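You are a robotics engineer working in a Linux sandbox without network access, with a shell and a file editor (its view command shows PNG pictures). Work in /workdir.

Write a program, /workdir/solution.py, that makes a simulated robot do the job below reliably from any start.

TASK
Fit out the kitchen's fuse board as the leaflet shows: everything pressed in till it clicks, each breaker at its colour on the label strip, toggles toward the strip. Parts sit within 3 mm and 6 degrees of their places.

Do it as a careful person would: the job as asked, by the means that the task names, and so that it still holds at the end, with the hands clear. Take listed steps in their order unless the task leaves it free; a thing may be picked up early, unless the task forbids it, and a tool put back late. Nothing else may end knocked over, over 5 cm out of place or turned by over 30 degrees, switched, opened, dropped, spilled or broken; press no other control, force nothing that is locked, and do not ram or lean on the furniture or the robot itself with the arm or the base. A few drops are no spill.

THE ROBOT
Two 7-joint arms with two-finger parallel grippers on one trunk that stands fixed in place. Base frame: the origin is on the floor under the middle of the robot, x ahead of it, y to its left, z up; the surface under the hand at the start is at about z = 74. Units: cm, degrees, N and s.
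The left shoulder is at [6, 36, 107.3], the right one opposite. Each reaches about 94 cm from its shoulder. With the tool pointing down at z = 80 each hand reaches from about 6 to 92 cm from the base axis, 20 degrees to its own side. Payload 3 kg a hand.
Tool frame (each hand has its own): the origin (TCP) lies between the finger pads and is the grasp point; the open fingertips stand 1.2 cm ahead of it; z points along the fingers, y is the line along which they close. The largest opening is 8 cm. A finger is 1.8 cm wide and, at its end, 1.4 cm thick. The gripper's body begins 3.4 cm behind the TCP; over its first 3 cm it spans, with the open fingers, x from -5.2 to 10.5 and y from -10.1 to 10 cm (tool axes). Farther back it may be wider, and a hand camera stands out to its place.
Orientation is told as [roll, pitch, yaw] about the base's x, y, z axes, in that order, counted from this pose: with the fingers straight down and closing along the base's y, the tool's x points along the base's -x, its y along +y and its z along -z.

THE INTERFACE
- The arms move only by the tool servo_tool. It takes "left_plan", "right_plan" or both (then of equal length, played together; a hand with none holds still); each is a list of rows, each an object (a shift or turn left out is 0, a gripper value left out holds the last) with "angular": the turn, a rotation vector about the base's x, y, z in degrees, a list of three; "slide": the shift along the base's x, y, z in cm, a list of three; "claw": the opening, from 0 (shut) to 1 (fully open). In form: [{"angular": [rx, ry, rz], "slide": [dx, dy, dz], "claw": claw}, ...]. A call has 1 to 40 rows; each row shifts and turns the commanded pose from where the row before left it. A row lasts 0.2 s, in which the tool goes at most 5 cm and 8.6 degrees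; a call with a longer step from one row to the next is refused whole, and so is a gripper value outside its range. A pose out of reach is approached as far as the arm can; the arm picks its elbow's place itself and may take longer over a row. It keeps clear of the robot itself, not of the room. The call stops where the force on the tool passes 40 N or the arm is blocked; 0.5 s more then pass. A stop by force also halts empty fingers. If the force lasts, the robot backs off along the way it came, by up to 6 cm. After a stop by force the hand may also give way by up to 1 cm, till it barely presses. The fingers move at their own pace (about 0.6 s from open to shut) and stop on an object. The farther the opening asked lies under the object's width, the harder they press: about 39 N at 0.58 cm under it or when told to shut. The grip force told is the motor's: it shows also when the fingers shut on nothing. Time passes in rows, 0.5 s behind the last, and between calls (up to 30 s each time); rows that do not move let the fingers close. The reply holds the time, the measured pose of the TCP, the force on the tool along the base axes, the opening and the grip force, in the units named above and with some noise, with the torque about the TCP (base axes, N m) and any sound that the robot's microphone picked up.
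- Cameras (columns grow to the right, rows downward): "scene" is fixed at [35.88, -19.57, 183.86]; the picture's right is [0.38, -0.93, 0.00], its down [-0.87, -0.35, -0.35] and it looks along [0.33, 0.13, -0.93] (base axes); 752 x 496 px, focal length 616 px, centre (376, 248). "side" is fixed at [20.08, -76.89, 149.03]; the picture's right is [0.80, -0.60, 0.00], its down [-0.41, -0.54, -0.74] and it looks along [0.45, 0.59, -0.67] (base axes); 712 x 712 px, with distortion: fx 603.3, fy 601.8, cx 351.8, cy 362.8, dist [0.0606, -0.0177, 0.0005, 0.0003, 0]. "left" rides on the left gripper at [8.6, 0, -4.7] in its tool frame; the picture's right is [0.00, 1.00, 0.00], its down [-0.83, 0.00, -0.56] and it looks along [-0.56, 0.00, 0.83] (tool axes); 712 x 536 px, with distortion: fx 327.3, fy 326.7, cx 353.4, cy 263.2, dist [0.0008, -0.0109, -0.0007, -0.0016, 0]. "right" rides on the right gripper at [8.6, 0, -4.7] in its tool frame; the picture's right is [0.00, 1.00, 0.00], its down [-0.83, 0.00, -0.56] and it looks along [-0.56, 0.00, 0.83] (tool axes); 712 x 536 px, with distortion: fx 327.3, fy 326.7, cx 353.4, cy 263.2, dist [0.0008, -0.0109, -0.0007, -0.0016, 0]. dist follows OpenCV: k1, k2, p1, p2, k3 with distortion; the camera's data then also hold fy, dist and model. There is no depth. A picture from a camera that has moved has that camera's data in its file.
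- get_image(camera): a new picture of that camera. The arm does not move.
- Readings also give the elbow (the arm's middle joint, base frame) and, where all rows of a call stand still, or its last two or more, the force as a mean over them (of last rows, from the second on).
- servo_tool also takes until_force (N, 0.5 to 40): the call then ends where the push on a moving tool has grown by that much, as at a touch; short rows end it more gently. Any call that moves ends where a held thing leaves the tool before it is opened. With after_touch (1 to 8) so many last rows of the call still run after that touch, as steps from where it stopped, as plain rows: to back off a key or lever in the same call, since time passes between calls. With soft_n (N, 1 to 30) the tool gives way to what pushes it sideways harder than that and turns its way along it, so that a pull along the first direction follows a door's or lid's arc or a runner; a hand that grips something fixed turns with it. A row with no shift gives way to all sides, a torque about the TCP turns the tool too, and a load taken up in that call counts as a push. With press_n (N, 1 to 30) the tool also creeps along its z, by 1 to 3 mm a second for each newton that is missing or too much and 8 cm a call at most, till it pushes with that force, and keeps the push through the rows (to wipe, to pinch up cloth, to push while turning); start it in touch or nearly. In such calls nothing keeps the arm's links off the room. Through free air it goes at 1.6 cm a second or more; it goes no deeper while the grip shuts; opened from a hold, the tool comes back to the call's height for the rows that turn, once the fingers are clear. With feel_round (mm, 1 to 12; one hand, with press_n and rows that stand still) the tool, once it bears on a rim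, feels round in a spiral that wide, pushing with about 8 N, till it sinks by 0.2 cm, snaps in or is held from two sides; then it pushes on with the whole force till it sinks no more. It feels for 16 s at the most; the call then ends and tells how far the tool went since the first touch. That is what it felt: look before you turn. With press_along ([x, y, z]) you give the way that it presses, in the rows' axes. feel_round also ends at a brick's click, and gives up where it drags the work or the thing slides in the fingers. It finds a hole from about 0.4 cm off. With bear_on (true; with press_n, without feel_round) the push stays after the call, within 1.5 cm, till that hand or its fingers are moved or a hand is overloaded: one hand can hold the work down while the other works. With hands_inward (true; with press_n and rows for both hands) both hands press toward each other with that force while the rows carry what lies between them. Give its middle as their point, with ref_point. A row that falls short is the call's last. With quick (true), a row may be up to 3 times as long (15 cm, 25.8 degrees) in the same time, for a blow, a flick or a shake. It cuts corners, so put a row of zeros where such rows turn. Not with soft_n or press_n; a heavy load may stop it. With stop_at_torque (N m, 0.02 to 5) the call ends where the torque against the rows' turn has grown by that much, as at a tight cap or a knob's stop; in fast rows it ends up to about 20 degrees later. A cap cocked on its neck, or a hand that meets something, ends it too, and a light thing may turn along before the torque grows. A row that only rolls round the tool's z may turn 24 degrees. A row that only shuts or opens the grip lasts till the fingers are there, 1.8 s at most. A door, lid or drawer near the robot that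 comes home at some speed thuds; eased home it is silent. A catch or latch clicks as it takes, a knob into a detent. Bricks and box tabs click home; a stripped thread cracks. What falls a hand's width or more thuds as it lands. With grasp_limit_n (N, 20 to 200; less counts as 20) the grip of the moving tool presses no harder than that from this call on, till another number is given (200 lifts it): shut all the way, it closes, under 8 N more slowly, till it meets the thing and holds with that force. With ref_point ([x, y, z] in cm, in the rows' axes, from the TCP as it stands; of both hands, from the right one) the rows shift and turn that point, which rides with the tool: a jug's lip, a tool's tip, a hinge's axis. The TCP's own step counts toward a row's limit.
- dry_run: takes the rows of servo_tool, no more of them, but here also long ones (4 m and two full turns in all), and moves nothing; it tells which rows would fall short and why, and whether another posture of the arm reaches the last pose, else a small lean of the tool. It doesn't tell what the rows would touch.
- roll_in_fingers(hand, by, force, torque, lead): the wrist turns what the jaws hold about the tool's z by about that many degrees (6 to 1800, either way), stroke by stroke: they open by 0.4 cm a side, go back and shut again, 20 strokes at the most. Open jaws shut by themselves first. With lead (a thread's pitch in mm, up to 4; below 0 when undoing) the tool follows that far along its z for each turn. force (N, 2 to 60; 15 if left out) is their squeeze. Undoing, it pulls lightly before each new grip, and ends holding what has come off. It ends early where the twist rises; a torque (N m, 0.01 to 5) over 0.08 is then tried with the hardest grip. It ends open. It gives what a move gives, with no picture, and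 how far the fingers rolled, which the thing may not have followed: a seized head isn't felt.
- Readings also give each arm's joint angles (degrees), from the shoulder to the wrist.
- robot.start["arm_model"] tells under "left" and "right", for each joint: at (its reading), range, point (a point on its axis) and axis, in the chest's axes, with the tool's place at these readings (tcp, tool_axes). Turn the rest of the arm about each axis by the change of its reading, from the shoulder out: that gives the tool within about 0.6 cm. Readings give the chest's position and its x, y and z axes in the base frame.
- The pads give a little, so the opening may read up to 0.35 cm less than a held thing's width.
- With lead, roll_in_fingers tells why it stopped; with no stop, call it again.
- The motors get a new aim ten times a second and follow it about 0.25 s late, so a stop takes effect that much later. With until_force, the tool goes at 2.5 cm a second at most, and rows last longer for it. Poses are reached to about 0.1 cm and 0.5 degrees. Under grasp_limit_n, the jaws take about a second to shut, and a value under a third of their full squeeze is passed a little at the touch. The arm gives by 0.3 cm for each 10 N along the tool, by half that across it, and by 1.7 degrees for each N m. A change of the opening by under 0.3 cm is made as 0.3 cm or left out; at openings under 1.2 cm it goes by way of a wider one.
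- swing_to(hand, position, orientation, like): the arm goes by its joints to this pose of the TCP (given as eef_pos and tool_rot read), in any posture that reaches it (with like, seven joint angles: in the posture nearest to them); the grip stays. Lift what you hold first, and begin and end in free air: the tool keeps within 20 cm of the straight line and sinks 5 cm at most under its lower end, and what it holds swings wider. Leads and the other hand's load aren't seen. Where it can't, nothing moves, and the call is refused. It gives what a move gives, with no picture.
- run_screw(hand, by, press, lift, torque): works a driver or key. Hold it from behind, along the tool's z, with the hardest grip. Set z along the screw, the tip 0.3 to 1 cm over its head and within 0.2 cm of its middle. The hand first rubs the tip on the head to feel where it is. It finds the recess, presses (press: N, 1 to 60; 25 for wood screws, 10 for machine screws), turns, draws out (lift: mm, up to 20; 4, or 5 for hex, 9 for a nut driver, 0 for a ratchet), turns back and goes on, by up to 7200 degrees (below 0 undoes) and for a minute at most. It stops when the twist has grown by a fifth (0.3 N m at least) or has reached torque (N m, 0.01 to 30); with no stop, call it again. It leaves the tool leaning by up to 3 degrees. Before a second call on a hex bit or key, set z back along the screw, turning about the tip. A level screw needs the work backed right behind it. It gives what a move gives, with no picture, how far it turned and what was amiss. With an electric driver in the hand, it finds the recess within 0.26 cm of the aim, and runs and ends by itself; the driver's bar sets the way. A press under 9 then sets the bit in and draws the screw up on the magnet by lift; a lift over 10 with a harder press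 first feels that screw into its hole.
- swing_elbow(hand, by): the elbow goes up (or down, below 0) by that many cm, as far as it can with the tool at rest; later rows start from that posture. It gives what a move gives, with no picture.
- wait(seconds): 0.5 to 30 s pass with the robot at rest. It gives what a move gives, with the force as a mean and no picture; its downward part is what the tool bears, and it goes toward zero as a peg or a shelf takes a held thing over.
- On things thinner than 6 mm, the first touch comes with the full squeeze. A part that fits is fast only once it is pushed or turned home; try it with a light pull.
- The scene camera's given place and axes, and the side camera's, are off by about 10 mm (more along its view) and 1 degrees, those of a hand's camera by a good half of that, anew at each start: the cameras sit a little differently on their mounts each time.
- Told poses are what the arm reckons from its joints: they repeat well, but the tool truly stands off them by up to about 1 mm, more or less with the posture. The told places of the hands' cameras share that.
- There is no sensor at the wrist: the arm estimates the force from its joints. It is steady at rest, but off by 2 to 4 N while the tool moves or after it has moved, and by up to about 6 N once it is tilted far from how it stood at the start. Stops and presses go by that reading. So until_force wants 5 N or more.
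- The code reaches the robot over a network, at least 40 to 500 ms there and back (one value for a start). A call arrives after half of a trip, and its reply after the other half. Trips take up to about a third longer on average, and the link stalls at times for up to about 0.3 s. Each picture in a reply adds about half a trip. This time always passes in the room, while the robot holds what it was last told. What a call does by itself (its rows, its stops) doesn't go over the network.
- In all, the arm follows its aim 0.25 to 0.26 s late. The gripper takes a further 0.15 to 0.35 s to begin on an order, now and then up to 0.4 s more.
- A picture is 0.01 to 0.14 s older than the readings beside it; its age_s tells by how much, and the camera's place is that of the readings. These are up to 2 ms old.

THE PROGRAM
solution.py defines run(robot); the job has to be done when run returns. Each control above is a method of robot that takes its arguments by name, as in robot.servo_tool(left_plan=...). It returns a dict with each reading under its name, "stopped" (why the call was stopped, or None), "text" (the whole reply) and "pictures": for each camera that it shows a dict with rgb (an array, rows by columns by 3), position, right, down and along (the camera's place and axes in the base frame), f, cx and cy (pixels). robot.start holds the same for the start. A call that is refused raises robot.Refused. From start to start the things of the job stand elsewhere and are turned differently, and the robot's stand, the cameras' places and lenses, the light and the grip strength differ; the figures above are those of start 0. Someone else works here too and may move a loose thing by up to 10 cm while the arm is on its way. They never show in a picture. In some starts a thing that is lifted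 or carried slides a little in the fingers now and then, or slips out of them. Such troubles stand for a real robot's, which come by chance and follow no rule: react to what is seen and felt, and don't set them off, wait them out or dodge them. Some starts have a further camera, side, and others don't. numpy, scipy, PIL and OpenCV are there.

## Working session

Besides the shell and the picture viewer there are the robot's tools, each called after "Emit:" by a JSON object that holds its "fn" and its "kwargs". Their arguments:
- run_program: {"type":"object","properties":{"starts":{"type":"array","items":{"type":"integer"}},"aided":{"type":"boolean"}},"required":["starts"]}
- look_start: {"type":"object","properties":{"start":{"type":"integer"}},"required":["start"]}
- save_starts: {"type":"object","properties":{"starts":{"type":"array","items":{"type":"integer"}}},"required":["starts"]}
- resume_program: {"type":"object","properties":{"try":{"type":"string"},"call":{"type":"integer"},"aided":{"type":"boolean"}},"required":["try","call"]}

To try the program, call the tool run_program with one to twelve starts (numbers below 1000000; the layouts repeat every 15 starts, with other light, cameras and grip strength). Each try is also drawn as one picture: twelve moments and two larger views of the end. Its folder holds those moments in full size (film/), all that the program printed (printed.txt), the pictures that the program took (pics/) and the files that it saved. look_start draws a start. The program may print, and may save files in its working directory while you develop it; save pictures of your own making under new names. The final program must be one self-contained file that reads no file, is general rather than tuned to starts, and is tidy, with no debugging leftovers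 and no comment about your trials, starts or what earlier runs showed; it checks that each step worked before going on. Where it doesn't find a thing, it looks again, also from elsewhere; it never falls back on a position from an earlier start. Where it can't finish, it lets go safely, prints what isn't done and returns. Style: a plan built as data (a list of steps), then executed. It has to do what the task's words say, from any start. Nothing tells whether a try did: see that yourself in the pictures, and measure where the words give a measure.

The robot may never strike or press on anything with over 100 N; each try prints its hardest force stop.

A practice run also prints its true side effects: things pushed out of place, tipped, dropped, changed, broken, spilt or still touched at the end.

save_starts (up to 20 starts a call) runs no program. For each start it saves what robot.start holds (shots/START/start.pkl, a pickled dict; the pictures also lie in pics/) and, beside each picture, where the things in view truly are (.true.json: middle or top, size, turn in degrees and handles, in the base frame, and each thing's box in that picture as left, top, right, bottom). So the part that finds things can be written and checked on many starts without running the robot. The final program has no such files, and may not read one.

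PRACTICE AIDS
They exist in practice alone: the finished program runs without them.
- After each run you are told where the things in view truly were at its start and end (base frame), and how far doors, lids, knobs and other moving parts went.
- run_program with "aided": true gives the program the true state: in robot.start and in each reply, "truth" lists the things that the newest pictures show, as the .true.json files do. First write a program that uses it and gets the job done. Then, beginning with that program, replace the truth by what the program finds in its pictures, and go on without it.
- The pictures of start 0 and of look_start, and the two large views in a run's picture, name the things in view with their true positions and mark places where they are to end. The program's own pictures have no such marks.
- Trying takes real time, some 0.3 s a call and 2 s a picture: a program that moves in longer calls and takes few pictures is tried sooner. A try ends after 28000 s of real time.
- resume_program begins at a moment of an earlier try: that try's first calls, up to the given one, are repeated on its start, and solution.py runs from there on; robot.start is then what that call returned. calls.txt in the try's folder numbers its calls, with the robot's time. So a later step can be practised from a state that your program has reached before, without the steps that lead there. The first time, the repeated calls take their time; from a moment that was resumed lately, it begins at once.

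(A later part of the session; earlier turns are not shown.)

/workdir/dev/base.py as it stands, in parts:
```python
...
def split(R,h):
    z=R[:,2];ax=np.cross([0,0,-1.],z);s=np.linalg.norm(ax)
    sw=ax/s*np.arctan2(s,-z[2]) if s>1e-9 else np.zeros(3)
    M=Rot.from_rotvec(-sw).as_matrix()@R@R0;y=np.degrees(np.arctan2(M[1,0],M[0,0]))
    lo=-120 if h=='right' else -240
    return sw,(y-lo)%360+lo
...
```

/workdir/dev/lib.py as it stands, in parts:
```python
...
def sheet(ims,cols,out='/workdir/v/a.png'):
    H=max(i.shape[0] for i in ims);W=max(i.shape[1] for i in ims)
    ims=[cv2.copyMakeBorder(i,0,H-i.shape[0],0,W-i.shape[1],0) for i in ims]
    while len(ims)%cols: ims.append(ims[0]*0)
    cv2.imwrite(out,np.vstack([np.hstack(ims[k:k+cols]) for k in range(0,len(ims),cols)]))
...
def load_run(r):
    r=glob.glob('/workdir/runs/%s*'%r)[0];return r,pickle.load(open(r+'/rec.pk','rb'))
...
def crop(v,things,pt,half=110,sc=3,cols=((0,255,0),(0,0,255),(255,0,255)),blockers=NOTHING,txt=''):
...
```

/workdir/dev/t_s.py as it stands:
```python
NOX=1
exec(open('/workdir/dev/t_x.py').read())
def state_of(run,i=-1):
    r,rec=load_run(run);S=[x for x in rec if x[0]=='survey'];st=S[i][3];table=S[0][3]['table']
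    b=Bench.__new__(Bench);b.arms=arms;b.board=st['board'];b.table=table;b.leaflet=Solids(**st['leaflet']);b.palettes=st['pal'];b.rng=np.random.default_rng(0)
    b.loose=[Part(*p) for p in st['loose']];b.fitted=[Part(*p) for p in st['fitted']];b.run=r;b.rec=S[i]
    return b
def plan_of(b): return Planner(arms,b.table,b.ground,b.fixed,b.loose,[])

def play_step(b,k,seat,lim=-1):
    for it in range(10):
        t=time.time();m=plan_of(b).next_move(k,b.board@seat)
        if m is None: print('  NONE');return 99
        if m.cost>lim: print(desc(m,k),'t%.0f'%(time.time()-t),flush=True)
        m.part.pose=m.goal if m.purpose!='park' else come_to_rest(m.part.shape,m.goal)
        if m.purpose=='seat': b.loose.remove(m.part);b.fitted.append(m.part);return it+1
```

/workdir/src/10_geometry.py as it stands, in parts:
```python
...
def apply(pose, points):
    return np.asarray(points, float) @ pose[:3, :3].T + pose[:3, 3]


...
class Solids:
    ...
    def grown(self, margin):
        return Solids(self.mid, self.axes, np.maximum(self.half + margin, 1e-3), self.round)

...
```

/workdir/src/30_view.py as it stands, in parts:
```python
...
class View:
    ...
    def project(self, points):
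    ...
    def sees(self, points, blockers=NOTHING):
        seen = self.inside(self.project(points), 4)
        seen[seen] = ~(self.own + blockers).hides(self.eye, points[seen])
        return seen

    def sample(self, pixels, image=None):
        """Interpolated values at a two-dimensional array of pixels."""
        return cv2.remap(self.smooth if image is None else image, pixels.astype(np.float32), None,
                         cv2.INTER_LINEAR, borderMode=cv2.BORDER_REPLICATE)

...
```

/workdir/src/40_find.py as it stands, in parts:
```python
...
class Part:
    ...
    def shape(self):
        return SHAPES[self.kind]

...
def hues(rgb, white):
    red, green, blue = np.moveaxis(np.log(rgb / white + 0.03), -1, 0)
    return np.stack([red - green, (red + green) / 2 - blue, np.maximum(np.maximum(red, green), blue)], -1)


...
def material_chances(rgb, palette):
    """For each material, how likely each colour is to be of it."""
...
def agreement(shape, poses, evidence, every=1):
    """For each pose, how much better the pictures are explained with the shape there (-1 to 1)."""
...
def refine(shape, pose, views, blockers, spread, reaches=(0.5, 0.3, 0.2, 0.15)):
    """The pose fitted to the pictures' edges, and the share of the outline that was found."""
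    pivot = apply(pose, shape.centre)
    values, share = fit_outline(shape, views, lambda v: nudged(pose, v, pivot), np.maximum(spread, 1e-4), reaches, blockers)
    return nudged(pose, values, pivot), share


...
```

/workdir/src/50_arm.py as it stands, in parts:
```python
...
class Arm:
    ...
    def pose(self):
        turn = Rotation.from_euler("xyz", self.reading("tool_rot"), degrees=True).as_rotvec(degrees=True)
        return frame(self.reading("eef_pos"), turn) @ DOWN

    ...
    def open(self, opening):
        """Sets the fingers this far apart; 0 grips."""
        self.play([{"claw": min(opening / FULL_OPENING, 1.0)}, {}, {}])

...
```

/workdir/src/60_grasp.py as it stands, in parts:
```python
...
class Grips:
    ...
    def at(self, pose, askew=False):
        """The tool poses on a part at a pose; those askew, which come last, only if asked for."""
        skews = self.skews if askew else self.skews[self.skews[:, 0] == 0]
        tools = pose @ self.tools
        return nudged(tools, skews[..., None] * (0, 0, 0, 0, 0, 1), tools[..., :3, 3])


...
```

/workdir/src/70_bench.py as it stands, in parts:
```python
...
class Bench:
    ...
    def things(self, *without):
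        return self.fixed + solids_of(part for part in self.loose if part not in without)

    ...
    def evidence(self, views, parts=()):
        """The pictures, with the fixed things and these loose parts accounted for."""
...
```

```bash
cd /workdir && for s in 44 59 64 65 17 69 70 71 72 75; do echo "== $s"; grep -E "^  !|INSPECT|^MOVE.*(park|drag)|click False" runs/024_start$s/log.txt | cut -c1-200; done
```

```text
== 44
  INSPECT blue bar [80.8  18.34 75.25] q0.32 4 -> [80.78 18.35 75.25] up[ 0. -0.  1.] q0.43 [('blue neutral bar', [80.8, 18.3, 75.2], 0)]
MOVE c94 for grommet right hole: left grommet [77.6  29.34 74.82] w3.0/4.6 tilt0 head-105 st64.1 -> park[ 59.53 -13.5 ] up0 tilt0 head0 st65.1 cost 10.9 t9.9
MOVE c132 for green bar left rib: right black module [ 76.67 -38.65  77.63] w4.5/6.1 tilt0 head85 st62.3 -> park[ 61.03 -73.5 ] up0 tilt0 head-0 st57.9 cost 0.9 t1.8
MOVE c147 for green bar left rib: right orange module [ 75.83 -45.81  77.63] w4.5/6.1 tilt0 head100 st62.2 -> park[ 68.53 -73.5 ] up0 tilt0 head0 st64.2 cost 1.1 t1.9
MOVE c162 for green bar left rib: right green bar [ 93.58 -36.83  75.25] w7.0/8.0 tilt40 head179 st69.9 -> park[ 76.03 -64.5 ] up0 tilt40 head105 st62.1 cost 20.8 t1.6
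MOVE c201 for blue bar middle rib: left blue bar [80.78 18.35 75.25] w7.0/8.0 tilt5 head-187 st70.6 -> park[ 59.53 -13.5 ] up0 tilt5 head-180 st66.3 cost 12.3 t995.9
MOVE c240 for blue bar right rib: left blue bar [84.5   5.29 75.25] w1.4/3.8 tilt30 head-59 st70.7 -> park[ 59.53 -13.5 ] up0 tilt30 head-0 st60.2 cost 20.5 t7.8
MOVE c502 for green module label 12 of the strip: left green module [73.66 19.94 77.63] w4.5/6.1 tilt0 head-78 st61.2 -> park[62.53 15.  ] up0 tilt0 head-120 st51.9 cost 7.5 t7.2
MOVE c541 for white module label 13 of the strip: left white module [65.81 26.23 77.3 ] w4.5/6.1 tilt0 head-102 st52.2 -> park[62.53 15.  ] up0 tilt0 head-120 st51.9 cost 7.4 t6.3
== 59
  INSPECT blue bar [80.8  18.28 75.16] q0.32 4 -> [80.78 18.29 75.25] up[ 0. -0.  1.] q0.45 [('blue neutral bar', [80.8, 18.3, 75.2], 0)]
MOVE c96 for grommet right hole: left grommet [77.59 29.26 74.82] w3.0/4.6 tilt0 head-105 st64.1 -> park[ 59.49 -13.53] up0 tilt0 head0 st65.1 cost 10.6 t8.7
MOVE c134 for green bar left rib: right black module [ 76.6  -38.67  77.64] w4.5/6.1 tilt0 head85 st62.2 -> park[ 78.99 -57.03] up0 tilt0 head-0 st67.2 cost 0.6 t1.8
MOVE c149 for green bar left rib: right orange module [ 75.8  -45.77  77.63] w4.5/6.1 tilt0 head100 st62.1 -> park[ 60.99 -57.03] up0 tilt0 head60 st50.5 cost 1.3 t1.9
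  !set_down: the part left the fingers
  INSPECT blue bar [80.76 18.25 75.25] q0.31 4 -> None [('blue neutral bar', [80.8, 18.3, 75.2], 0)]
  INSPECT blue bar [80.77 18.25 75.25] q0.29 4 -> None []
  INSPECT orange module [ 75.83 -45.91  77.63] q0.54 4 -> [ 75.83 -45.89  77.64] up[-0. -0.  1.] q0.47 [('orange breaker', [75.9, -45.9, 77.6], 0)]
MOVE c268 for green bar left rib: right orange module [ 75.81 -45.91  77.64] w4.5/6.1 tilt0 head-80 st62.2 -> park[ 60.99 -57.03] up0 tilt0 head60 st50.6 cost 1.5 t16.0
MOVE c283 for green bar left rib: right green bar [ 93.55 -36.83  75.25] w7.0/8.0 tilt40 head179 st69.9 -> park[ 71.49 -72.03] up0 tilt40 head75 st65.7 cost 20.6 t1.8
  !press_home: the part left the fingers
  INSPECT green bar [ 77.5  -24.52  76.45] q0.57 4 -> [ 77.49 -24.53  76.49] up[-0.98  0.03  0.19] q0.58 [('green earth bar', [77.6, -24.5, 76.4], 80)]
  INSPECT blue bar [79.97 23.95 75.25] q0.32 4 -> [79.99 24.04 75.25] up[ 0. -0.  1.] q0.48 [('blue neutral bar', [80.0, 24.1, 75.2], 0)]
  INSPECT orange module [ 60.96 -57.08  77.64] q0.33 4 -> [ 60.97 -57.05  77.73] up[-0. -0.  1.] q0.45 [('orange breaker', [61.0, -57.1, 77.6], 0)]
MOVE c386 for green bar left rib: right green bar [ 77.49 -24.53  76.49] w0.0/0.0 tilt0 head60 st64.2 -> drag[ 78.44 -21.85] up79 tilt0 head60 st66.2 cost 60.7 t6.5
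  !reach: the green bar is not where it was seen
  INSPECT green bar [ 77.5  -24.53  76.42] q0.58 4 -> [ 77.51 -24.52  76.48] up[-0.98  0.01  0.21] q0.60 [('green earth bar', [77.6, -24.5, 76.4], 80)]
  INSPECT blue bar [79.97 23.96 75.25] q0.31 4 -> [79.99 24.03 75.25] up[ 0. -0.  1.] q0.46 [('blue neutral bar', [80.0, 24.1, 75.2], 0)]
  INSPECT orange module [ 60.97 -57.06  77.63] q0.32 4 -> [ 60.98 -57.05  77.64] up[-0. -0.  1.] q0.37 [('orange breaker', [61.0, -57.1, 77.6], 0)]
MOVE c466 for green bar left rib: right green bar [ 77.51 -24.52  76.48] w7.0/8.0 tilt33 head-48 st71.5 -> park[ 66.71 -68.87] up15 tilt30 head-30 st53.6 cost 20.1 t53.1
MOVE c470 for green bar left rib: right green bar [ 77.42 -24.42  76.5 ] w7.0/8.0 tilt26 head-48 st70.2 -> park[ 67.62 -67.95] up90 tilt30 head-120 st62.5 cost 28.9 t51.9
MOVE c485 for green bar left rib: right green bar [ 66.99 -69.03  74.69] w7.0/8.0 tilt30 head60 st62.5 -> park[ 69.83 -71.75] up15 tilt45 head120 st57.1 cost 13.0 t32.2
MOVE c524 for blue bar middle rib: left blue bar [79.99 24.03 75.25] w7.0/8.0 tilt5 head-7 st68.8 -> park[ 59.49 -13.53] up0 tilt5 head0 st66.3 cost 10.3 t8.5
MOVE c560 for blue bar right rib: left blue bar [84.47  5.17 75.25] w1.4/3.8 tilt30 head-59 st70.7 -> park[ 59.49 -13.53] up0 tilt30 head-0 st60.2 cost 20.1 t5.8
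MOVE c829 for green module label 12 of the strip: left green module [73.63 19.84 77.63] w4.5/6.1 tilt0 head-78 st61.2 -> park[63.99 13.47] up0 tilt0 head-120 st53.8 cost 7.4 t7.6
MOVE c868 for white module label 13 of the strip: left white module [65.81 26.15 77.3 ] w4.5/6.1 tilt0 head-102 st52.2 -> park[62.49 14.97] up0 tilt0 head-120 st51.8 cost 7.4 t6.4
== 64
  !take: the fingers did not close on the grommet as they should
  INSPECT grommet [ 67.13 -56.84  74.82] q0.67 4 -> [ 67.12 -56.84  74.82] up[ 0. -0.  1.] q0.93 [('cable grommet', [67.1, -56.9, 74.8], 0)]
MOVE c120 for grommet middle hole: left grommet [77.48 28.23 74.82] w3.0/4.6 tilt0 head-77 st64.1 -> park[59.5  -9.01] up0 tilt0 head0 st62.1 cost 10.7 t10.4
MOVE c157 for grommet right hole: right grommet [ 91.74 -56.68  74.82] w3.0/4.6 tilt35 head164 st71.3 -> park[ 74.5  -67.51] up0 tilt35 head90 st64.3 cost 15.3 t1.4
MOVE c194 for green bar left rib: right green bar [ 88.37 -39.96  75.25] w1.4/4.7 tilt20 head138 st70.1 -> park[ 76.   -63.01] up0 tilt20 head60 st68.6 cost 14.5 t1.5
  !press_home: the part left the fingers
  INSPECT green bar [ 77.05 -63.08  75.25] q0.41 4 -> [ 77.07 -63.08  75.25] up[0. 0. 1.] q0.56 [('green earth bar', [77.1, -63.1, 75.2], 0)]
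MOVE c290 for blue bar middle rib: left blue bar [85.14 22.69 75.25] w7.0/8.0 tilt15 head-155 st68.6 -> park[59.5  -9.01] up0 tilt15 head-180 st58.8 cost 10.6 t8.4
MOVE c328 for blue bar right rib: left blue bar [82.23  8.73 75.25] w1.4/6.0 tilt5 head-212 st71.3 -> park[59.5  -9.01] up0 tilt5 head-0 st63.3 cost 26.9 t6.5
MOVE c578 for orange module label 11 of the strip: left orange module [76.23 16.17 77.63] w4.5/6.1 tilt0 head-92 st64.6 -> park[67.    8.99] up0 tilt0 head-120 st58.2 cost 7.4 t5.5
MOVE c616 for green module label 12 of the strip: left green module [71.1  20.93 77.63] w4.5/6.1 tilt0 head-87 st58.5 -> park[62.5  14.99] up0 tilt0 head-120 st51.8 cost 7.4 t5.9
MOVE c656 for white module label 13 of the strip: left white module [59.64 27.16 77.3 ] w4.5/6.1 tilt0 head-75 st46.2 -> park[62.5  14.99] up0 tilt0 head-120 st51.8 cost 7.5 t5.3
== 65
  INSPECT blue bar [83.78 21.37 75.25] q0.33 4 -> [83.81 21.36 75.25] up[ 0. -0.  1.] q0.36 [('blue neutral bar', [83.9, 21.3, 75.2], 0)]
MOVE c74 for grommet middle hole: left grommet [74.42 25.49 74.82] w3.0/4.6 tilt0 head-95 st61.3 -> park[59.49 -9.01] up0 tilt0 head-150 st62.0 cost 11.9 t14.0
MOVE c113 for grommet right hole: right grommet [ 93.05 -47.84  74.82] w3.0/4.6 tilt35 head176 st71.0 -> park[ 74.49 -69.01] up0 tilt35 head90 st64.7 cost 14.0 t2.3
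  !take: the fingers did not close on the grommet as they should
  INSPECT green bar [ 89.08 -33.08  75.25] q0.36 4 -> [ 89.08 -33.12  75.25] up[ 0. -0.  1.] q0.42 [('green earth bar', [89.1, -33.1, 75.2], 0)]
  INSPECT blue bar [83.84 21.39 75.07] q0.39 4 -> [83.81 21.38 75.25] up[ 0. -0.  1.] q0.38 [('blue neutral bar', [83.9, 21.3, 75.2], 0)]
  INSPECT grommet [ 89.98 -38.97  74.82] q0.55 4 -> [ 90.   -38.99  74.83] up[ 0. -0.  1.] q0.93 [('cable grommet', [90.0, -39.0, 74.8], 0)]
MOVE c214 for green bar left rib: right green bar [ 89.08 -33.12  75.25] w7.0/8.0 tilt15 head178 st70.7 -> park[ 75.99 -64.51] up0 tilt15 head105 st65.0 cost 18.5 t2.7
MOVE c250 for blue bar middle rib: left blue bar [83.81 21.38 75.25] w7.0/8.0 tilt5 head21 st69.8 -> park[ 59.49 -13.51] up0 tilt5 head0 st63.8 cost 12.9 t8.2
MOVE c286 for blue bar right rib: left blue bar [90.97 11.33 75.25] w1.4/4.7 tilt30 head-40 st71.8 -> park[ 59.49 -13.51] up0 tilt30 head-30 st55.4 cost 30.4 t7.1
MOVE c524 for orange module label 11 of the strip: left orange module [78.84 14.51 77.63] w4.5/6.1 tilt0 head-80 st67.6 -> park[66.99  8.99] up0 tilt0 head-120 st58.2 cost 7.5 t5.7
MOVE c563 for green module label 12 of the strip: left green module [72.06 21.39 77.63] w4.5/6.1 tilt0 head-89 st59.3 -> park[62.49 14.99] up0 tilt0 head-120 st51.8 cost 7.4 t6.3
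MOVE c603 for white module label 13 of the strip: left white module [73.56 31.19 77.3 ] w4.5/6.1 tilt0 head-117 st59.2 -> park[62.49 14.99] up0 tilt0 head-120 st51.8 cost 7.7 t6.3
== 17
  INSPECT blue bar [81.59 14.08 75.25] q0.28 4 -> [81.61 14.12 75.25] up[0. 0. 1.] q0.48 [('blue neutral bar', [81.6, 14.1, 75.2], 0)]
  PRESS grommet touch [0.01 0.08 0.16]/[ 0.8 -0.9  0.2] end [0.15 0.09 0.11]/[ 0.  -1.4  0.4] click False
MOVE c104 for grommet right hole: left grommet [80.27 27.64 74.82] w3.0/4.6 tilt10 head-87 st66.4 -> park[59.52 -9.03] up0 tilt10 head-15 st59.4 cost 10.9 t9.1
MOVE c142 for green bar left rib: right green bar [ 90.73 -39.85  75.25] w1.4/4.7 tilt30 head36 st70.0 -> park[ 74.52 -67.53] up0 tilt30 head30 st62.1 cost 19.3 t1.3
  !set_down: the part left the fingers
  INSPECT green bar [ 73.87 -68.36  75.25] q0.43 4 -> [ 73.95 -68.41  75.25] up[ 0. -0.  1.] q0.51 [('green earth bar', [73.9, -68.4, 75.2], 0)]
  INSPECT blue bar [81.59 14.1  75.25] q0.29 4 -> [81.63 14.12 75.25] up[ 0. -0.  1.] q0.47 [('blue neutral bar', [81.6, 14.1, 75.2], 0)]
MOVE c238 for blue bar middle rib: left blue bar [93.69 22.1  75.25] w1.4/4.7 tilt40 head-203 st70.4 -> park[59.52 -9.03] up0 tilt40 head-180 st53.9 cost 25.0 t9.9
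MOVE c278 for blue bar right rib: left orange module [74.01 13.77 77.63] w4.5/6.1 tilt0 head-53 st63.4 -> park[74.52 31.47] up0 tilt0 head-60 st60.4 cost 0.4 t11.9
MOVE c294 for blue bar right rib: left blue bar [81.63 14.12 75.25] w1.4/3.0 tilt5 head86 st70.5 -> park[59.52 -9.03] up0 tilt5 head-90 st63.2 cost 13.2 t2.5
  !press_home: the part left the fingers
  INSPECT black module [60.6   1.49 76.42] q0.65 4 -> [60.59  1.5  76.45] up[-0.    0.98  0.2 ] q0.62 [('black trip switch', [60.6, 1.5, 76.4], 78)]
  !press_home: the part left the fingers
  INSPECT orange module [ 72.59 -48.6   74.85] q0.69 4 -> [ 72.63 -48.62  74.85] up[-0.  1.  0.] q0.66 [('orange breaker', [72.6, -48.6, 74.9], 90)]
  INSPECT black module [60.6   1.51 76.39] q0.66 4 -> [60.6   1.51 76.43] up[0.   0.98 0.2 ] q0.64 [('black trip switch', [60.6, 1.5, 76.4], 78)]
  !press_home: the part left the fingers
  INSPECT orange module [ 72.61 -48.6   74.85] q0.70 4 -> [ 72.62 -48.61  74.95] up[0.01 1.   0.01] q0.72 [('orange breaker', [72.6, -48.6, 74.9], 90)]
  INSPECT orange module [71.65  3.17 76.99] q0.63 4 -> [71.62  3.19 77.01] up[ 0.53  0.84 -0.04] q0.48 []
  INSPECT black module [60.59  1.49 76.42] q0.65 4 -> [60.59  1.5  76.45] up[-0.    0.98  0.2 ] q0.65 [('black trip switch', [60.6, 1.5, 76.4], 78)]
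MOVE c625 for orange module label 5 of the strip: right orange module [ 72.62 -48.61  74.95] w4.6/6.2 tilt1 head-2 st56.4 -> park[ 79.66 -45.03] up90 tilt0 head-90 st63.8 cost 22.6 t26.8
MOVE c641 for orange module label 5 of the strip: right orange module [ 76.02 -45.03  74.85] w4.5/6.1 tilt30 head-0 st53.3 -> park[ 80.52 -45.03] up0 tilt60 head90 st68.2 cost 12.7 t12.6
MOVE c718 for black module label 8 of the strip: right black module [60.59  1.5  76.45] w0.0/0.0 tilt15 head105 st55.8 -> drag[58.2   6.78] up78 tilt15 head105 st55.2 cost 63.2 t3.3
  INSPECT black module [58.82  3.27 76.45] q1.00 4 -> [59.93  2.67 75.75] up[-0.  1.  0.] q0.47 [('black trip switch', [59.9, 2.6, 75.8], 90)]
MOVE c742 for black module label 8 of the strip: right black module [59.93  2.67 75.75] w4.6/6.2 tilt0 head191 st56.2 -> park[ 65.67 -43.84] up90 tilt0 head60 st51.9 cost 24.2 t25.1
MOVE c758 for black module label 8 of the strip: right black module [ 62.52 -42.03  75.75] w4.5/6.1 tilt45 head150 st40.5 -> park[ 62.52 -43.53] up0 tilt45 head-60 st43.4 cost 11.5 t8.3
  !take: the arm did not get there
  INSPECT orange module [71.64  3.17 76.98] q0.63 4 -> [71.63  3.19 77.  ] up[ 0.53  0.84 -0.04] q0.49 []
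  INSPECT black module [ 62.5  -42.23  75.75] q0.57 4 -> [ 62.54 -42.25  75.75] up[-0.  1.  0.] q0.51 [('black trip switch', [62.5, -42.2, 75.8], 90)]
MOVE c831 for black module label 8 of the strip: right black module [ 62.54 -42.25  75.75] w4.5/6.1 tilt30 head-29 st41.2 -> park[ 62.52 -43.53] up0 tilt60 head60 st60.0 cost 11.9 t14.9
MOVE c913 for orange module label 11 of the strip: left orange module [71.63  3.19 77.  ] w6.2/7.8 tilt18 head-93 st62.7 -> park[70.66  8.97] up90 tilt15 head-90 st61.7 cost 21.3 t16.3
MOVE c930 for orange module label 11 of the strip: right orange module [67.02  8.97 74.85] w4.5/6.1 tilt45 head180 st58.7 -> park[67.02  8.97] up0 tilt45 head-0 st58.6 cost 12.1 t14.0
MOVE c966 for green module label 12 of the strip: left green module [79.05 21.41 77.63] w4.5/6.1 tilt0 head-91 st66.1 -> park[67.02  8.97] up0 tilt0 head-120 st58.3 cost 7.6 t6.9
MOVE c1001 for white module label 13 of the strip: left white module [63.84 25.36 77.3 ] w4.5/6.1 tilt0 head-92 st50.5 -> park[62.52 14.97] up0 tilt0 head-120 st51.9 cost 7.4 t7.6
== 69
  INSPECT white module [62.6  29.14 77.26] q0.27 4 -> [62.78 28.97 77.3 ] up[ 0. -0.  1.] q0.35 [('white blank', [62.8, 29.0, 77.3], 0)]
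MOVE c97 for grommet right hole: left grommet [70.29 11.9  74.82] w3.0/4.6 tilt10 head-119 st60.4 -> park[ 59.49 -15.03] up0 tilt10 head-150 st65.2 cost 12.8 t9.5
MOVE c135 for green bar left rib: right green bar [ 93.05 -43.81  75.25] w7.0/8.0 tilt35 head177 st70.2 -> park[ 75.99 -66.03] up0 tilt35 head90 st65.2 cost 12.6 t1.6
  !reach: the green bar is not where it was seen
  INSPECT green bar [ 93.05 -43.79  75.25] q0.53 4 -> [ 93.05 -43.81  75.25] up[ 0. -0.  1.] q0.62 [('green earth bar', [93.1, -43.8, 75.2], 0)]
  INSPECT white module [62.76 28.93 77.3 ] q0.21 4 -> [62.75 28.95 77.3 ] up[-0. -0.  1.] q0.35 [('white blank', [62.8, 29.0, 77.3], 0)]
MOVE c202 for green bar left rib: right green bar [ 93.05 -43.81  75.25] w7.0/8.0 tilt30 head177 st70.9 -> park[ 75.99 -66.03] up0 tilt30 head120 st61.6 cost 20.7 t14.3
MOVE c241 for blue bar middle rib: left blue bar [92.45 20.52 75.25] w7.0/8.0 tilt35 head-164 st71.4 -> park[ 59.49 -15.03] up0 tilt35 head-180 st59.6 cost 18.8 t10.3
MOVE c278 for blue bar right rib: left blue bar [85.83  5.48 75.25] w1.4/6.0 tilt25 head-19 st70.6 -> park[ 59.49 -15.03] up0 tilt25 head-30 st59.6 cost 25.2 t7.4
  !press_home: the part left the fingers
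  INSPECT blue module [57.35 19.23 74.85] q0.57 4 -> [57.33 19.25 74.85] up[-0.  1.  0.] q0.63 [('blue breaker', [57.4, 19.2, 74.9], 90)]
  INSPECT white module [62.61 29.2  77.28] q0.29 4 -> [62.77 28.95 77.3 ] up[-0. -0.  1.] q0.35 [('white blank', [62.8, 29.0, 77.3], 0)]
MOVE c444 for blue module label 4 of the strip: left blue module [57.33 19.25 74.85] w4.5/6.1 tilt45 head-106 st51.0 -> park[60.99 13.47] up0 tilt45 head-60 st43.2 cost 12.3 t18.6
MOVE c596 for orange module label 11 of the strip: left orange module [77.87 12.32 77.63] w4.5/6.1 tilt0 head-96 st67.3 -> park[63.99  8.97] up0 tilt0 head-90 st55.7 cost 7.5 t7.2
MOVE c633 for green module label 12 of the strip: left green module [73.31 17.81 77.63] w4.5/6.1 tilt0 head-73 st61.4 -> park[65.49 10.47] up0 tilt0 head-120 st56.3 cost 7.4 t7.3
  !press_home: the part left the fingers
  INSPECT green module [67.04  9.22 77.63] q0.61 4 -> [67.04  9.25 77.64] up[-0.  0.  1.] q0.59 [('green breaker', [67.1, 9.3, 77.6], 0)]
  INSPECT white module [62.71 29.24 77.54] q0.19 4 -> [62.76 28.95 77.3 ] up[-0. -0.  1.] q0.30 [('white blank', [62.8, 29.0, 77.3], 0)]
MOVE c742 for white module label 13 of the strip: left white module [62.76 28.95 77.3 ] w4.5/6.1 tilt0 head-62 st49.0 -> park[62.49 14.97] up0 tilt0 head-120 st51.9 cost 7.5 t6.8
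== 70
  INSPECT blue bar [85.71 23.36 75.25] q0.31 4 -> [85.78 23.21 75.12] up[ 0.01 -0.    1.  ] q0.43 [('blue neutral bar', [85.8, 23.3, 75.2], 0)]
  INSPECT blue bar [72.02  9.89 75.25] q0.25 4 -> [72.11  9.84 75.25] up[-0. -0.  1.] q0.29 [('blue neutral bar', [72.2, 9.9, 75.2], 0)]
MOVE c107 for grommet right hole: left grommet [75.34 29.42 74.82] w3.0/4.6 tilt0 head-90 st61.9 -> park[59.47 -8.95] up0 tilt0 head0 st62.1 cost 10.7 t10.5
MOVE c165 for blue bar middle rib: left blue bar [85.78 23.21 75.12] w7.0/8.0 tilt15 head-22 st68.4 -> park[59.47 -8.95] up0 tilt15 head0 st58.7 cost 10.6 t9.3
  !reach: the blue bar is not where it was seen
  INSPECT blue bar [85.71 23.35 75.25] q0.34 4 -> [85.77 23.23 75.11] up[ 0.01 -0.    1.  ] q0.41 [('blue neutral bar', [85.8, 23.3, 75.2], 0)]
  INSPECT blue bar [72.04  9.88 75.25] q0.27 4 -> [72.09  9.88 75.25] up[-0. -0.  1.] q0.37 [('blue neutral bar', [72.2, 9.9, 75.2], 0)]
MOVE c231 for blue bar middle rib: left blue bar [85.77 23.23 75.11] w7.0/8.0 tilt10 head-202 st69.7 -> park[59.47 -8.95] up0 tilt10 head-180 st59.7 cost 11.5 t7.8
MOVE c272 for blue bar right rib: left blue bar [72.09  9.88 75.25] w1.4/3.0 tilt0 head85 st63.9 -> park[ 59.47 -13.45] up0 tilt0 head-90 st63.3 cost 17.7 t7.6
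  PRESS blue module touch [ 0.07 -0.23  0.17]/[-0.  -0.3 -0.1] end [ 0.13 -0.18 -0.04]/[-0.1 -0.2  0.3] click False
MOVE c523 for orange module label 11 of the strip: left orange module [78.87 10.65 77.63] w4.5/6.1 tilt0 head-105 st68.7 -> park[66.97  9.05] up0 tilt0 head-120 st58.2 cost 7.6 t5.5
MOVE c563 for green module label 12 of the strip: left green module [74.52 17.02 77.63] w4.5/6.1 tilt0 head-98 st62.7 -> park[66.97  9.05] up0 tilt0 head-120 st58.2 cost 7.4 t4.3
== 71
  INSPECT green bar [ 55.78 -81.56  77.09] q0.46 4 -> None []
  INSPECT green bar [ 83.14 -42.91  75.25] q0.36 4 -> [ 83.16 -42.86  75.25] up[ 0. -0.  1.] q0.43 [('green earth bar', [83.2, -42.8, 75.2], 0)]
  INSPECT blue bar [85.9   6.16 75.25] q0.31 4 -> [85.89  6.19 75.25] up[0. 0. 1.] q0.30 [('blue neutral bar', [85.9, 6.2, 75.2], 0)]
MOVE c118 for grommet right hole: left grommet [76.85 25.77 74.82] w3.0/4.6 tilt10 head-78 st62.7 -> park[59.49 -9.05] up0 tilt10 head-0 st59.8 cost 10.6 t9.8
MOVE c178 for blue bar middle rib: left blue bar [83.98 22.24 75.25] w7.0/8.0 tilt10 head-19 st68.2 -> park[59.49 -9.05] up0 tilt10 head-0 st59.8 cost 9.9 t1005.0
MOVE c216 for blue bar right rib: left red module [78.78  5.91 77.63] w4.5/6.1 tilt10 head-75 st68.5 -> park[80.49 31.45] up0 tilt10 head-30 st63.5 cost 0.8 t11.6
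MOVE c231 for blue bar right rib: left blue bar [85.89  6.19 75.25] w7.0/8.0 tilt25 head-201 st70.4 -> park[ 59.49 -13.55] up0 tilt25 head-195 st59.1 cost 21.5 t2.9
MOVE c492 for green module label 12 of the strip: left green module [74.42 20.61 77.63] w4.5/6.1 tilt0 head-84 st61.8 -> park[63.99 13.45] up0 tilt0 head-120 st53.8 cost 7.5 t6.9
MOVE c533 for white module label 13 of the strip: left white module [65.2  29.96 77.3 ] w4.5/6.1 tilt0 head-95 st51.1 -> park[62.49 14.95] up0 tilt0 head-120 st51.8 cost 7.6 t5.4
== 72
MOVE c84 for grommet right hole: left grommet [83.92 19.1  74.82] w3.0/4.6 tilt0 head-163 st71.7 -> park[59.53 -9.  ] up0 tilt0 head-150 st62.0 cost 18.8 t8.7
MOVE c140 for blue bar middle rib: left blue bar [90.14 17.06 75.25] w7.0/8.0 tilt30 head-190 st70.5 -> park[ 59.53 -18.  ] up0 tilt30 head-180 st62.8 cost 13.6 t9.5
  !press_home: the part left the fingers
  INSPECT blue bar [ 59.49 -16.5   75.25] q0.31 4 -> [ 59.43 -16.47  75.25] up[ 0. -0.  1.] q0.34 [('blue neutral bar', [59.4, -16.5, 75.2], 0)]
MOVE c237 for blue bar right rib: left blue bar [84.09  7.07 75.25] w1.4/4.7 tilt20 head-223 st70.7 -> park[ 59.53 -18.  ] up0 tilt20 head-180 st65.0 cost 21.9 t14.1
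MOVE c481 for orange module label 11 of the strip: left orange module [78.83 14.04 77.63] w4.5/6.1 tilt0 head-90 st67.7 -> park[67.03  9.  ] up0 tilt0 head-120 st58.3 cost 7.5 t6.4
MOVE c520 for green module label 12 of the strip: left green module [76.43 19.47 77.63] w4.5/6.1 tilt0 head-96 st63.9 -> park[67.03  9.  ] up0 tilt0 head-120 st58.3 cost 7.5 t6.6
MOVE c560 for white module label 13 of the strip: left white module [65.45 30.33 77.3 ] w4.5/6.1 tilt0 head-98 st51.3 -> park[62.53 15.  ] up0 tilt0 head-120 st51.9 cost 7.6 t5.7
== 75
  INSPECT blue bar [82.39 25.61 75.25] q0.33 4 -> [82.4  25.6  75.25] up[0. 0. 1.] q0.45 [('blue neutral bar', [82.4, 25.5, 75.2], 0)]
  !press_home: the part left the fingers
  INSPECT blue bar [82.41 25.61 75.25] q0.26 4 -> [82.43 25.6  75.25] up[0. 0. 1.] q0.45 [('blue neutral bar', [82.4, 25.5, 75.2], 0)]
  INSPECT grommet [ 85.18 -40.18  74.82] q0.69 4 -> [ 85.17 -40.24  74.83] up[-0. -0.  1.] q0.88 [('cable grommet', [85.1, -40.4, 74.8], 0)]
MOVE c165 for grommet right hole: left grommet [74.95 25.41 74.82] w3.0/4.6 tilt10 head-74 st60.7 -> park[59.54 -8.85] up0 tilt10 head-15 st59.3 cost 10.6 t8.6
MOVE c203 for green bar left rib: right green bar [ 94.57 -38.05  75.25] w7.0/8.0 tilt35 head172 st71.4 -> park[ 73.04 -71.85] up0 tilt35 head90 st64.2 cost 18.2 t8.0
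  !take: the fingers did not close on the green bar as they should
  INSPECT green bar [ 90.   -29.1   75.25] q0.44 4 -> [ 89.99 -29.16  75.25] up[ 0. -0.  1.] q0.46 [('green earth bar', [90.0, -29.3, 75.2], 0)]
  INSPECT blue bar [82.38 25.59 75.25] q0.23 4 -> [82.41 25.59 75.25] up[0. 0. 1.] q0.44 [('blue neutral bar', [82.4, 25.5, 75.2], 0)]
MOVE c275 for green bar left rib: right green bar [ 89.99 -29.16  75.25] w7.0/8.0 tilt25 head174 st69.5 -> park[ 71.54 -67.35] up0 tilt25 head120 st59.2 cost 14.2 t11.0
MOVE c312 for blue bar middle rib: left blue bar [82.41 25.59 75.25] w1.4/3.0 tilt0 head-110 st69.2 -> park[59.54 -8.85] up0 tilt0 head-90 st62.0 cost 10.9 t7.5
MOVE c350 for blue bar right rib: left blue bar [88.1  11.76 75.25] w7.0/8.0 tilt30 head-168 st70.7 -> park[ 59.54 -13.35] up0 tilt30 head-195 st58.3 cost 21.1 t6.7
  !press_home: the part left the fingers
  INSPECT orange module [ 74.73 -51.61  74.85] q0.58 4 -> [ 74.71 -51.61  74.85] up[0. 1. 0.] q0.58 [('orange breaker', [74.7, -51.8, 74.9], 90)]
  INSPECT black module [ 74.69 -44.08  75.75] q0.59 4 -> [ 74.68 -44.11  75.75] up[-0.  1.  0.] q0.54 [('black trip switch', [74.6, -44.3, 75.8], 90)]
  INSPECT white module [ 78.85 -67.57  74.76] q0.39 4 -> [ 79.16 -67.55  74.85] up[-0.  1.  0.] q0.59 []
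  !press_home: the part left the fingers
  INSPECT orange module [79.    8.66 74.85] q0.63 4 -> [79.    8.56 74.85] up[-0.  1.  0.] q0.59 []
  INSPECT orange module [ 74.75 -51.62  74.85] q0.60 4 -> [ 74.72 -51.63  74.85] up[0. 1. 0.] q0.60 [('orange breaker', [74.7, -51.8, 74.9], 90)]
  INSPECT black module [ 74.71 -44.08  75.75] q0.59 4 -> [ 74.67 -44.1   75.75] up[0. 1. 0.] q0.50 [('black trip switch', [74.6, -44.3, 75.8], 90)]
  INSPECT white module [ 79.2  -67.67  74.7 ] q0.68 4 -> [ 79.15 -67.55  74.85] up[0. 1. 0.] q0.62 []
MOVE c640 for orange module label 5 of the strip: right orange module [ 74.72 -51.63  74.85] w4.5/6.1 tilt0 head108 st63.7 -> park[ 82.19 -53.53] up90 tilt0 head30 st66.3 cost 19.5 t19.3
MOVE c656 for orange module label 5 of the strip: right orange module [ 79.04 -55.35  74.85] w4.5/6.1 tilt30 head30 st60.8 -> park[ 79.04 -55.35] up0 tilt60 head90 st66.2 cost 12.5 t14.5
MOVE c715 for white module label 7 of the strip: left white module [63.87 28.75 77.3 ] w4.5/6.1 tilt0 head-52 st50.2 -> park[65.54  6.15] up0 tilt0 head-90 st58.3 cost 8.4 t6.9
MOVE c755 for black module label 8 of the strip: right black module [ 74.67 -44.1   75.75] w4.5/6.1 tilt30 head111 st68.6 -> park[ 74.54 -44.85] up0 tilt60 head90 st62.3 cost 12.0 t5.4
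  !set_down: the part left the fingers
  INSPECT orange module [78.98  8.65 74.85] q0.68 4 -> [78.98  8.57 74.85] up[-0.  1.  0.] q0.59 []
  INSPECT black module [ 75.46 -46.77  75.75] q0.66 4 -> [ 75.42 -46.77  75.75] up[0. 1. 0.] q0.53 [('black trip switch', [75.4, -46.9, 75.8], 90)]
  INSPECT white module [ 79.17 -67.5   74.78] q0.70 4 -> [ 79.17 -67.54  74.85] up[0. 1. 0.] q0.62 []
MOVE c835 for black module label 8 of the strip: right black module [ 75.42 -46.77  75.75] w4.5/6.1 tilt30 head111 st69.9 -> park[ 76.04 -46.35] up0 tilt60 head90 st63.6 cost 17.8 t10.7
  !press_home: the part left the fingers
  INSPECT orange module [78.97  8.64 74.85] q0.66 4 -> [78.97  8.58 74.85] up[0. 1. 0.] q0.60 []
  INSPECT black module [ 76.21 -46.48  77.63] q0.70 4 -> [ 76.2  -46.48  77.64] up[-0. -0.  1.] q0.66 [('black trip switch', [76.1, -46.6, 77.6], 0)]
  INSPECT white module [ 79.26 -67.58  74.85] q0.25 4 -> None []
  INSPECT white module [ 80.06 -67.17  74.85] q0.24 4 -> None []
  INSPECT white module [ 79.06 -67.64  74.85] q0.22 4 -> None []
  INSPECT white module [97.94 10.01 78.72] q0.10 4 -> None []
  INSPECT orange module [78.98  8.61 74.85] q0.70 4 -> [78.98  8.57 74.85] up[-0.  1.  0.] q0.59 []
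  INSPECT white module [ 79.2  -67.59  74.84] q0.63 4 -> [ 79.14 -67.59  74.85] up[0. 1. 0.] q0.57 []
MOVE c1089 for orange module label 11 of the strip: left orange module [78.98  8.57 74.85] w4.5/6.1 tilt10 head-57 st69.2 -> park[67.68 12.15] up90 tilt10 head-180 st56.4 cost 20.2 t15.5
MOVE c1107 for orange module label 11 of the strip: right orange module [64.04 12.15 74.85] w4.5/6.1 tilt45 head180 st58.7 -> park[64.04 12.15] up0 tilt45 head-0 st58.6 cost 12.0 t20.0
MOVE c1145 for green module label 12 of the strip: left green module [77.14 19.45 77.63] w4.5/6.1 tilt0 head-92 st64.6 -> park[67.04  9.15] up0 tilt0 head-120 st58.2 cost 7.5 t7.6
MOVE c1181 for white module label 13 of the strip: right white module [ 79.14 -67.59  74.85] w6.2/7.8 tilt10 head0 st69.5 -> park[ 78.9 -64.2] up90 tilt10 head-60 st66.1 cost 21.3 t5.3
MOVE c1197 for white module label 13 of the strip: right white module [ 76.04 -65.85  74.85] w4.5/6.1 tilt30 head30 st62.4 -> park[ 76.04 -65.85] up0 tilt60 head90 st64.4 cost 12.5 t5.4
```

```bash
cd /workdir && cat dev/t_fall.py; grep -n "^parts" runs/024_start75/log.txt | cut -c1-330; grep -n "^parts" runs/024_start70/log.txt runs/024_start71/log.txt| cut -c1-700
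```

```text
exec(open('/workdir/dev/t_s.py').read())
# re-finds the fallen parts of recorded surveys from the tour pictures alone
ims=[]
for a in sys.argv[1:]:
    run,i=a.split(':');b=state_of(run,int(i));V=[rv(b.run,d) for d in b.rec[1]][:14]
    for p in [p for p in b.loose if not p.standing]:
        b.loose.remove(p);b.close_ups=lambda pt:[];t=time.time();q=b.find_anyhow(p.kind,b.evidence(V,b.loose))
        if q is None: print(a,p.kind,'none');continue
        T=[t for v in V for t in v.truth if kind_of(t['name'])==p.kind];t_=min(T,key=lambda t:np.linalg.norm(t['centre']-q.centre)) if T else {}
        print(a,p.kind,q.centre.round(1),q.pose[2,:3].round(2),'q%.2f t%.0f'%(q.quality,time.time()-t),'was',p.pose[2,:3].round(2),t_.get('centre'),t_.get('tilt'),flush=True);b.loose.append(q)
        W=sorted((v for v in V if v.sees(q.centre[None])[0]),key=lambda v:np.linalg.norm(v.eye-q.centre))[:2]
        ims+=[crop(v,[(q.shape,q.pose)],q.centre,half=64 if q.sort!='grommet' else 32,sc=2 if q.sort!='grommet' else 4) for v in W]
sheet(ims,6)
35:parts t113 missing [] greb(94.6,-38.0,-8 q0.48) blub(88.1,11.8,27 q0.49) redu(78.1,4.6,12 q0.58) puru(63.1,12.6,17 q0.53) bluu(62.7,20.0,-6 q0.59) orau(76.1,11.5,28 q0.55) greu(77.1,19.4,-2 q0.73) puru(62.2,-52.3,12 q0.52) puru(59.9,-45.2,9 q0.48) orau(73.3,-47.8,25 q0.52) greu(62.3,-38.7,14 q0.56) grom(74.9,25.4,45 q0.71) gr
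113:parts t76 missing [] greb(94.6,-38.1,-8 q0.49) blub(88.1,11.8,27 q0.50) redu(78.1,4.6,12 q0.55) puru(63.1,12.6,17 q0.55) bluu(62.7,20.0,-6 q0.60) orau(76.1,11.5,28 q0.55) greu(77.2,19.5,-2 q0.68) puru(62.2,-52.3,12 q0.55) puru(59.9,-45.2,9 q0.48) orau(73.2,-47.8,25 q0.56) greu(62.3,-38.7,15 q0.59) grom(75.0,25.4,46 q0.74) bl
230:parts t107 missing [] blub(88.1,11.8,27 q0.48) redu(78.1,4.6,12 q0.54) puru(63.1,12.6,17 q0.53) bluu(62.7,20.0,-6 q0.59) orau(76.1,11.4,28 q0.55) greu(77.1,19.4,-2 q0.67) puru(62.2,-52.4,12 q0.54) puru(59.9,-45.2,9 q0.46) orau(73.3,-47.9,25 q0.57) greu(62.3,-38.7,15 q0.60) blau(74.6,-39.3,15 q0.58) blau(64.2,5.5,-28 q0.54) w
434:parts t227 missing [] puru(63.1,12.6,17 q0.55) bluu(62.7,20.0,-6 q0.62) orau(76.1,11.5,28 q0.54) greu(77.1,19.4,-2 q0.71) puru(62.2,-52.3,12 q0.56) puru(59.9,-45.2,9 q0.48) greu(62.3,-38.7,15 q0.56) blau(64.2,5.6,-28 q0.52) whiu(63.9,28.8,38 q0.68) orau(74.7,-51.6,18 q0.58 z74.9 up[0. 1. 0.]) blau(74.7,-44.1,21 q0.54 z75.8 u
573:parts t247 missing [] puru(63.1,12.6,17 q0.58) greu(77.2,19.4,-2 q0.74) puru(62.2,-52.3,12 q0.59) greu(62.3,-38.7,15 q0.62) whiu(63.9,28.8,38 q0.75) orau(79.0,8.6,33 q0.59 z74.9 up[-0.  1.  0.]) orau(74.7,-51.6,18 q0.60 z74.9 up[0. 1. 0.]) blau(74.7,-44.1,21 q0.50 z75.8 up[0. 1. 0.]) whiu(79.2,-67.5,0 q0.62 z74.9 up[0. 1. 0.
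756:parts t213 missing [] puru(63.1,12.6,17 q0.60) greu(77.2,19.4,-2 q0.76) puru(62.2,-52.3,12 q0.60) orau(79.0,8.6,33 q0.59 z74.9 up[-0.  1.  0.]) blau(75.4,-46.8,21 q0.53 z75.8 up[0. 1. 0.]) whiu(79.2,-67.5,0 q0.62 z74.9 up[0. 1. 0.])
860:parts t317 missing ['white module'] puru(63.1,12.6,17 q0.60) greu(77.1,19.4,-2 q0.74) puru(62.2,-52.3,12 q0.58) orau(79.0,8.6,33 q0.60 z74.9 up[0. 1. 0.]) blau(76.2,-46.5,-0 q0.66)
900:parts t115 missing [] puru(63.1,12.6,17 q0.71) greu(77.1,19.4,-2 q0.75) puru(62.2,-52.4,12 q0.67) blau(76.2,-46.5,-0 q0.66) orau(79.0,8.6,33 q0.59 z74.9 up[-0.  1.  0.]) whiu(79.1,-67.6,0 q0.57 z74.9 up[0. 1. 0.])
runs/024_start70/log.txt:45:parts t160 missing [] greb(84.4,-37.5,-26 q0.38) redu(75.9,2.1,-1 q0.46) puru(63.0,-48.9,-20 q0.55) bluu(64.3,18.0,7 q0.55) orau(82.4,-50.0,0 q0.57) greu(74.5,17.0,-8 q0.61) puru(62.9,-54.5,1 q0.58) puru(61.2,12.3,-18 q0.45) orau(78.8,10.7,-15 q0.46) greu(61.3,-42.0,24 q0.56) grom(75.3,29.4,-30 q0.59) grom(74.4,-46.8,-71 q0.57) grom(67.5,-65.5,-89 q0.49) blau(73.4,-40.5,11 q0.54) blau(59.0,5.8,-0 q0.44) whiu(76.3,-57.4,17 q0.65) whiu(63.1,24.3,-7 q0.64) blub(85.8,23.2,-22 q0.43) blub(72.1,9.8,-5 q0.29)
runs/024_start70/log.txt:205:parts t117 missing [] redu(75.9,2.1,-1 q0.51) puru(63.0,-48.8,-20 q0.59) bluu(64.3,18.0,7 q0.59) orau(82.4,-49.9,0 q0.62) greu(74.5,17.0,-8 q0.65) puru(63.0,-54.4,1 q0.61) puru(61.2,12.3,-18 q0.51) orau(78.9,10.6,-15 q0.53) greu(61.3,-42.0,24 q0.51) blau(73.4,-40.5,10 q0.51) blau(59.0,5.8,1 q0.44) whiu(76.3,-57.4,17 q0.65) whiu(63.1,24.3,-7 q0.59) blub(85.8,23.2,-22 q0.41) blub(72.1,9.9,-5 q0.37)
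runs/024_start71/log.txt:52:parts t201 missing [] blub(84.0,22.2,-19 q0.38) redu(78.8,5.9,15 q0.56) puru(60.1,15.4,10 q0.58) bluu(59.2,20.8,7 q0.56) orau(71.7,12.7,-4 q0.65) greu(74.4,20.6,6 q0.68) puru(62.3,-47.9,20 q0.55) puru(63.3,-53.6,-11 q0.63) orau(74.7,-47.5,1 q0.62) greu(60.6,-37.0,0 q0.62) grom(76.8,25.8,72 q0.79) grom(87.3,-45.7,82 q0.68) grom(67.6,-64.1,-15 q0.64) blau(75.7,-39.7,-2 q0.59) blau(62.1,3.9,-2 q0.59) whiu(65.2,30.0,-5 q0.70) whiu(75.3,-56.8,27 q0.67) greb(83.2,-42.9,2 q0.43) blub(85.9,6.2,-6 q0.30)
```

```bash
cd /workdir && export OMP_NUM_THREADS=1 && cat > dev/t_q.py <<'E'
exec(open('/workdir/dev/t_s.py').read())
# how a found part is rated in the close-ups
ims=[]
for a in sys.argv[1:]:
    run,kind,n=a.split(':');r,R=load_run(run);b=state_of(run,0)
    x=[x for x in R if x[0]=='inspect' and x[2].startswith(kind)][int(n)];st=x[5]
    b.loose=[Part(*p) for p in st['loose']];b.fitted=[Part(*p) for p in st['fitted']]
    V=[rv(r,d) for d in x[1]];ev=b.evidence(V,b.loose);p=Part(x[2],x[3] if x[4] is None else x[4])
    for v,e in zip(V,ev):
        _,sh=refine(p.shape,p.pose,[v],b.things().grown(.1),(1e-4,)*6,(.15,))
        print(a,'share %.2f agree %.2f'%(sh,agreement(p.shape,p.pose[None],[e])[0]),end=' ')
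        pts=apply(p.pose,p.shape.skin[:,0]);k=v.sees(pts,b.things()+p.shape.core.at(p.pose))&(p.shape.skin_materials==p.shape.materials[0])
        if k.any(): h=hues(v.sample(v.project(pts[k])[None])[0],b.palettes[v.camera][0]);print(np.median(h,0).round(2),h.std(0).round(2),material_chances(v.sample(v.project(pts[k])[None])[0],b.palettes[v.camera]).mean(1).round(2))
        ims.append(crop(v,[(p.shape,p.pose)],p.centre,half=110,sc=1))
sheet(ims,4)
E
python3 dev/t_q.py 024_start70:blue:1 024_start71:blue:0 024_start69:white:0 024_start75:white:3
```

```text
024_start70:blue:1 share 0.58 agree 0.41 [-0.04 -0.29 -1.46] [0.12 0.2  0.29] [0.   0.   0.47 0.   0.   0.   0.51 0.   0.  ]
024_start70:blue:1 share 0.56 agree 0.49 [ 0.01 -0.14 -1.16] [0.12 0.22 0.23] [0.01 0.11 0.52 0.   0.   0.01 0.34 0.01 0.  ]
024_start70:blue:1 share 0.59 agree 0.71 [-0.23 -0.6  -0.9 ] [0.1  0.15 0.15] [0.   0.01 0.04 0.   0.   0.   0.95 0.   0.  ]
024_start70:blue:1 share 0.76 agree 0.48 [-0.03 -0.32 -0.72] [0.17 0.27 0.19] [0.02 0.07 0.25 0.   0.   0.01 0.6  0.03 0.  ]
024_start71:blue:0 share 0.84 agree 0.23 [ 0.08 -0.03 -0.94] [0.11 0.24 0.26] [0.1  0.28 0.33 0.   0.   0.   0.27 0.01 0.  ]
024_start71:blue:0 share 0.45 agree 0.32 [ 0.02 -0.27 -1.2 ] [0.16 0.27 0.3 ] [0.02 0.04 0.43 0.   0.   0.01 0.46 0.03 0.  ]
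024_start71:blue:0 share 0.70 agree 0.37 [-0.03 -0.31 -1.47] [0.11 0.15 0.34] [0.   0.01 0.34 0.   0.   0.01 0.58 0.02 0.  ]
024_start71:blue:0 share 0.83 agree 0.60 [-0.08 -0.38 -0.96] [0.18 0.28 0.27] [0.02 0.15 0.14 0.   0.   0.01 0.65 0.01 0.  ]
024_start69:white:0 share 0.94 agree 0.17 [ 0.14  0.22 -0.4 ] [0.05 0.08 0.14] [0.6  0.37 0.01 0.   0.   0.   0.   0.   0.01]
024_start69:white:0 share 0.74 agree 0.60 [ 0.11  0.19 -0.56] [0.04 0.07 0.17] [0.25 0.71 0.01 0.   0.   0.01 0.   0.   0.02]
024_start69:white:0 share 0.67 agree 0.53 [ 0.11  0.2  -0.45] [0.04 0.07 0.17] [0.34 0.63 0.01 0.   0.   0.01 0.   0.   0.02]
024_start69:white:0 share 0.74 agree 0.44 [ 0.12  0.2  -0.5 ] [0.05 0.08 0.16] [0.37 0.59 0.01 0.   0.   0.   0.   0.   0.02]
024_start75:white:3 share 0.11 agree 0.55 [ 0.   -0.02 -0.07] [0.1  0.18 0.32] [0.27 0.71 0.   0.   0.   0.   0.   0.   0.02]
024_start75:white:3 share 0.13 agree 0.59 [-0.   -0.02 -0.12] [0.08 0.17 0.24] [0.24 0.75 0.   0.   0.   0.   0.   0.   0.  ]
024_start75:white:3 share 0.10 agree 0.64 [ 0.   -0.02 -0.27] [0.09 0.17 0.32] [0.21 0.75 0.02 0.   0.   0.   0.   0.   0.02]
024_start75:white:3 share 0.07 agree 0.67 [-0.   -0.03 -0.15] [0.09 0.17 0.31] [0.18 0.8  0.01 0.   0.   0.   0.   0.   0.01]
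```

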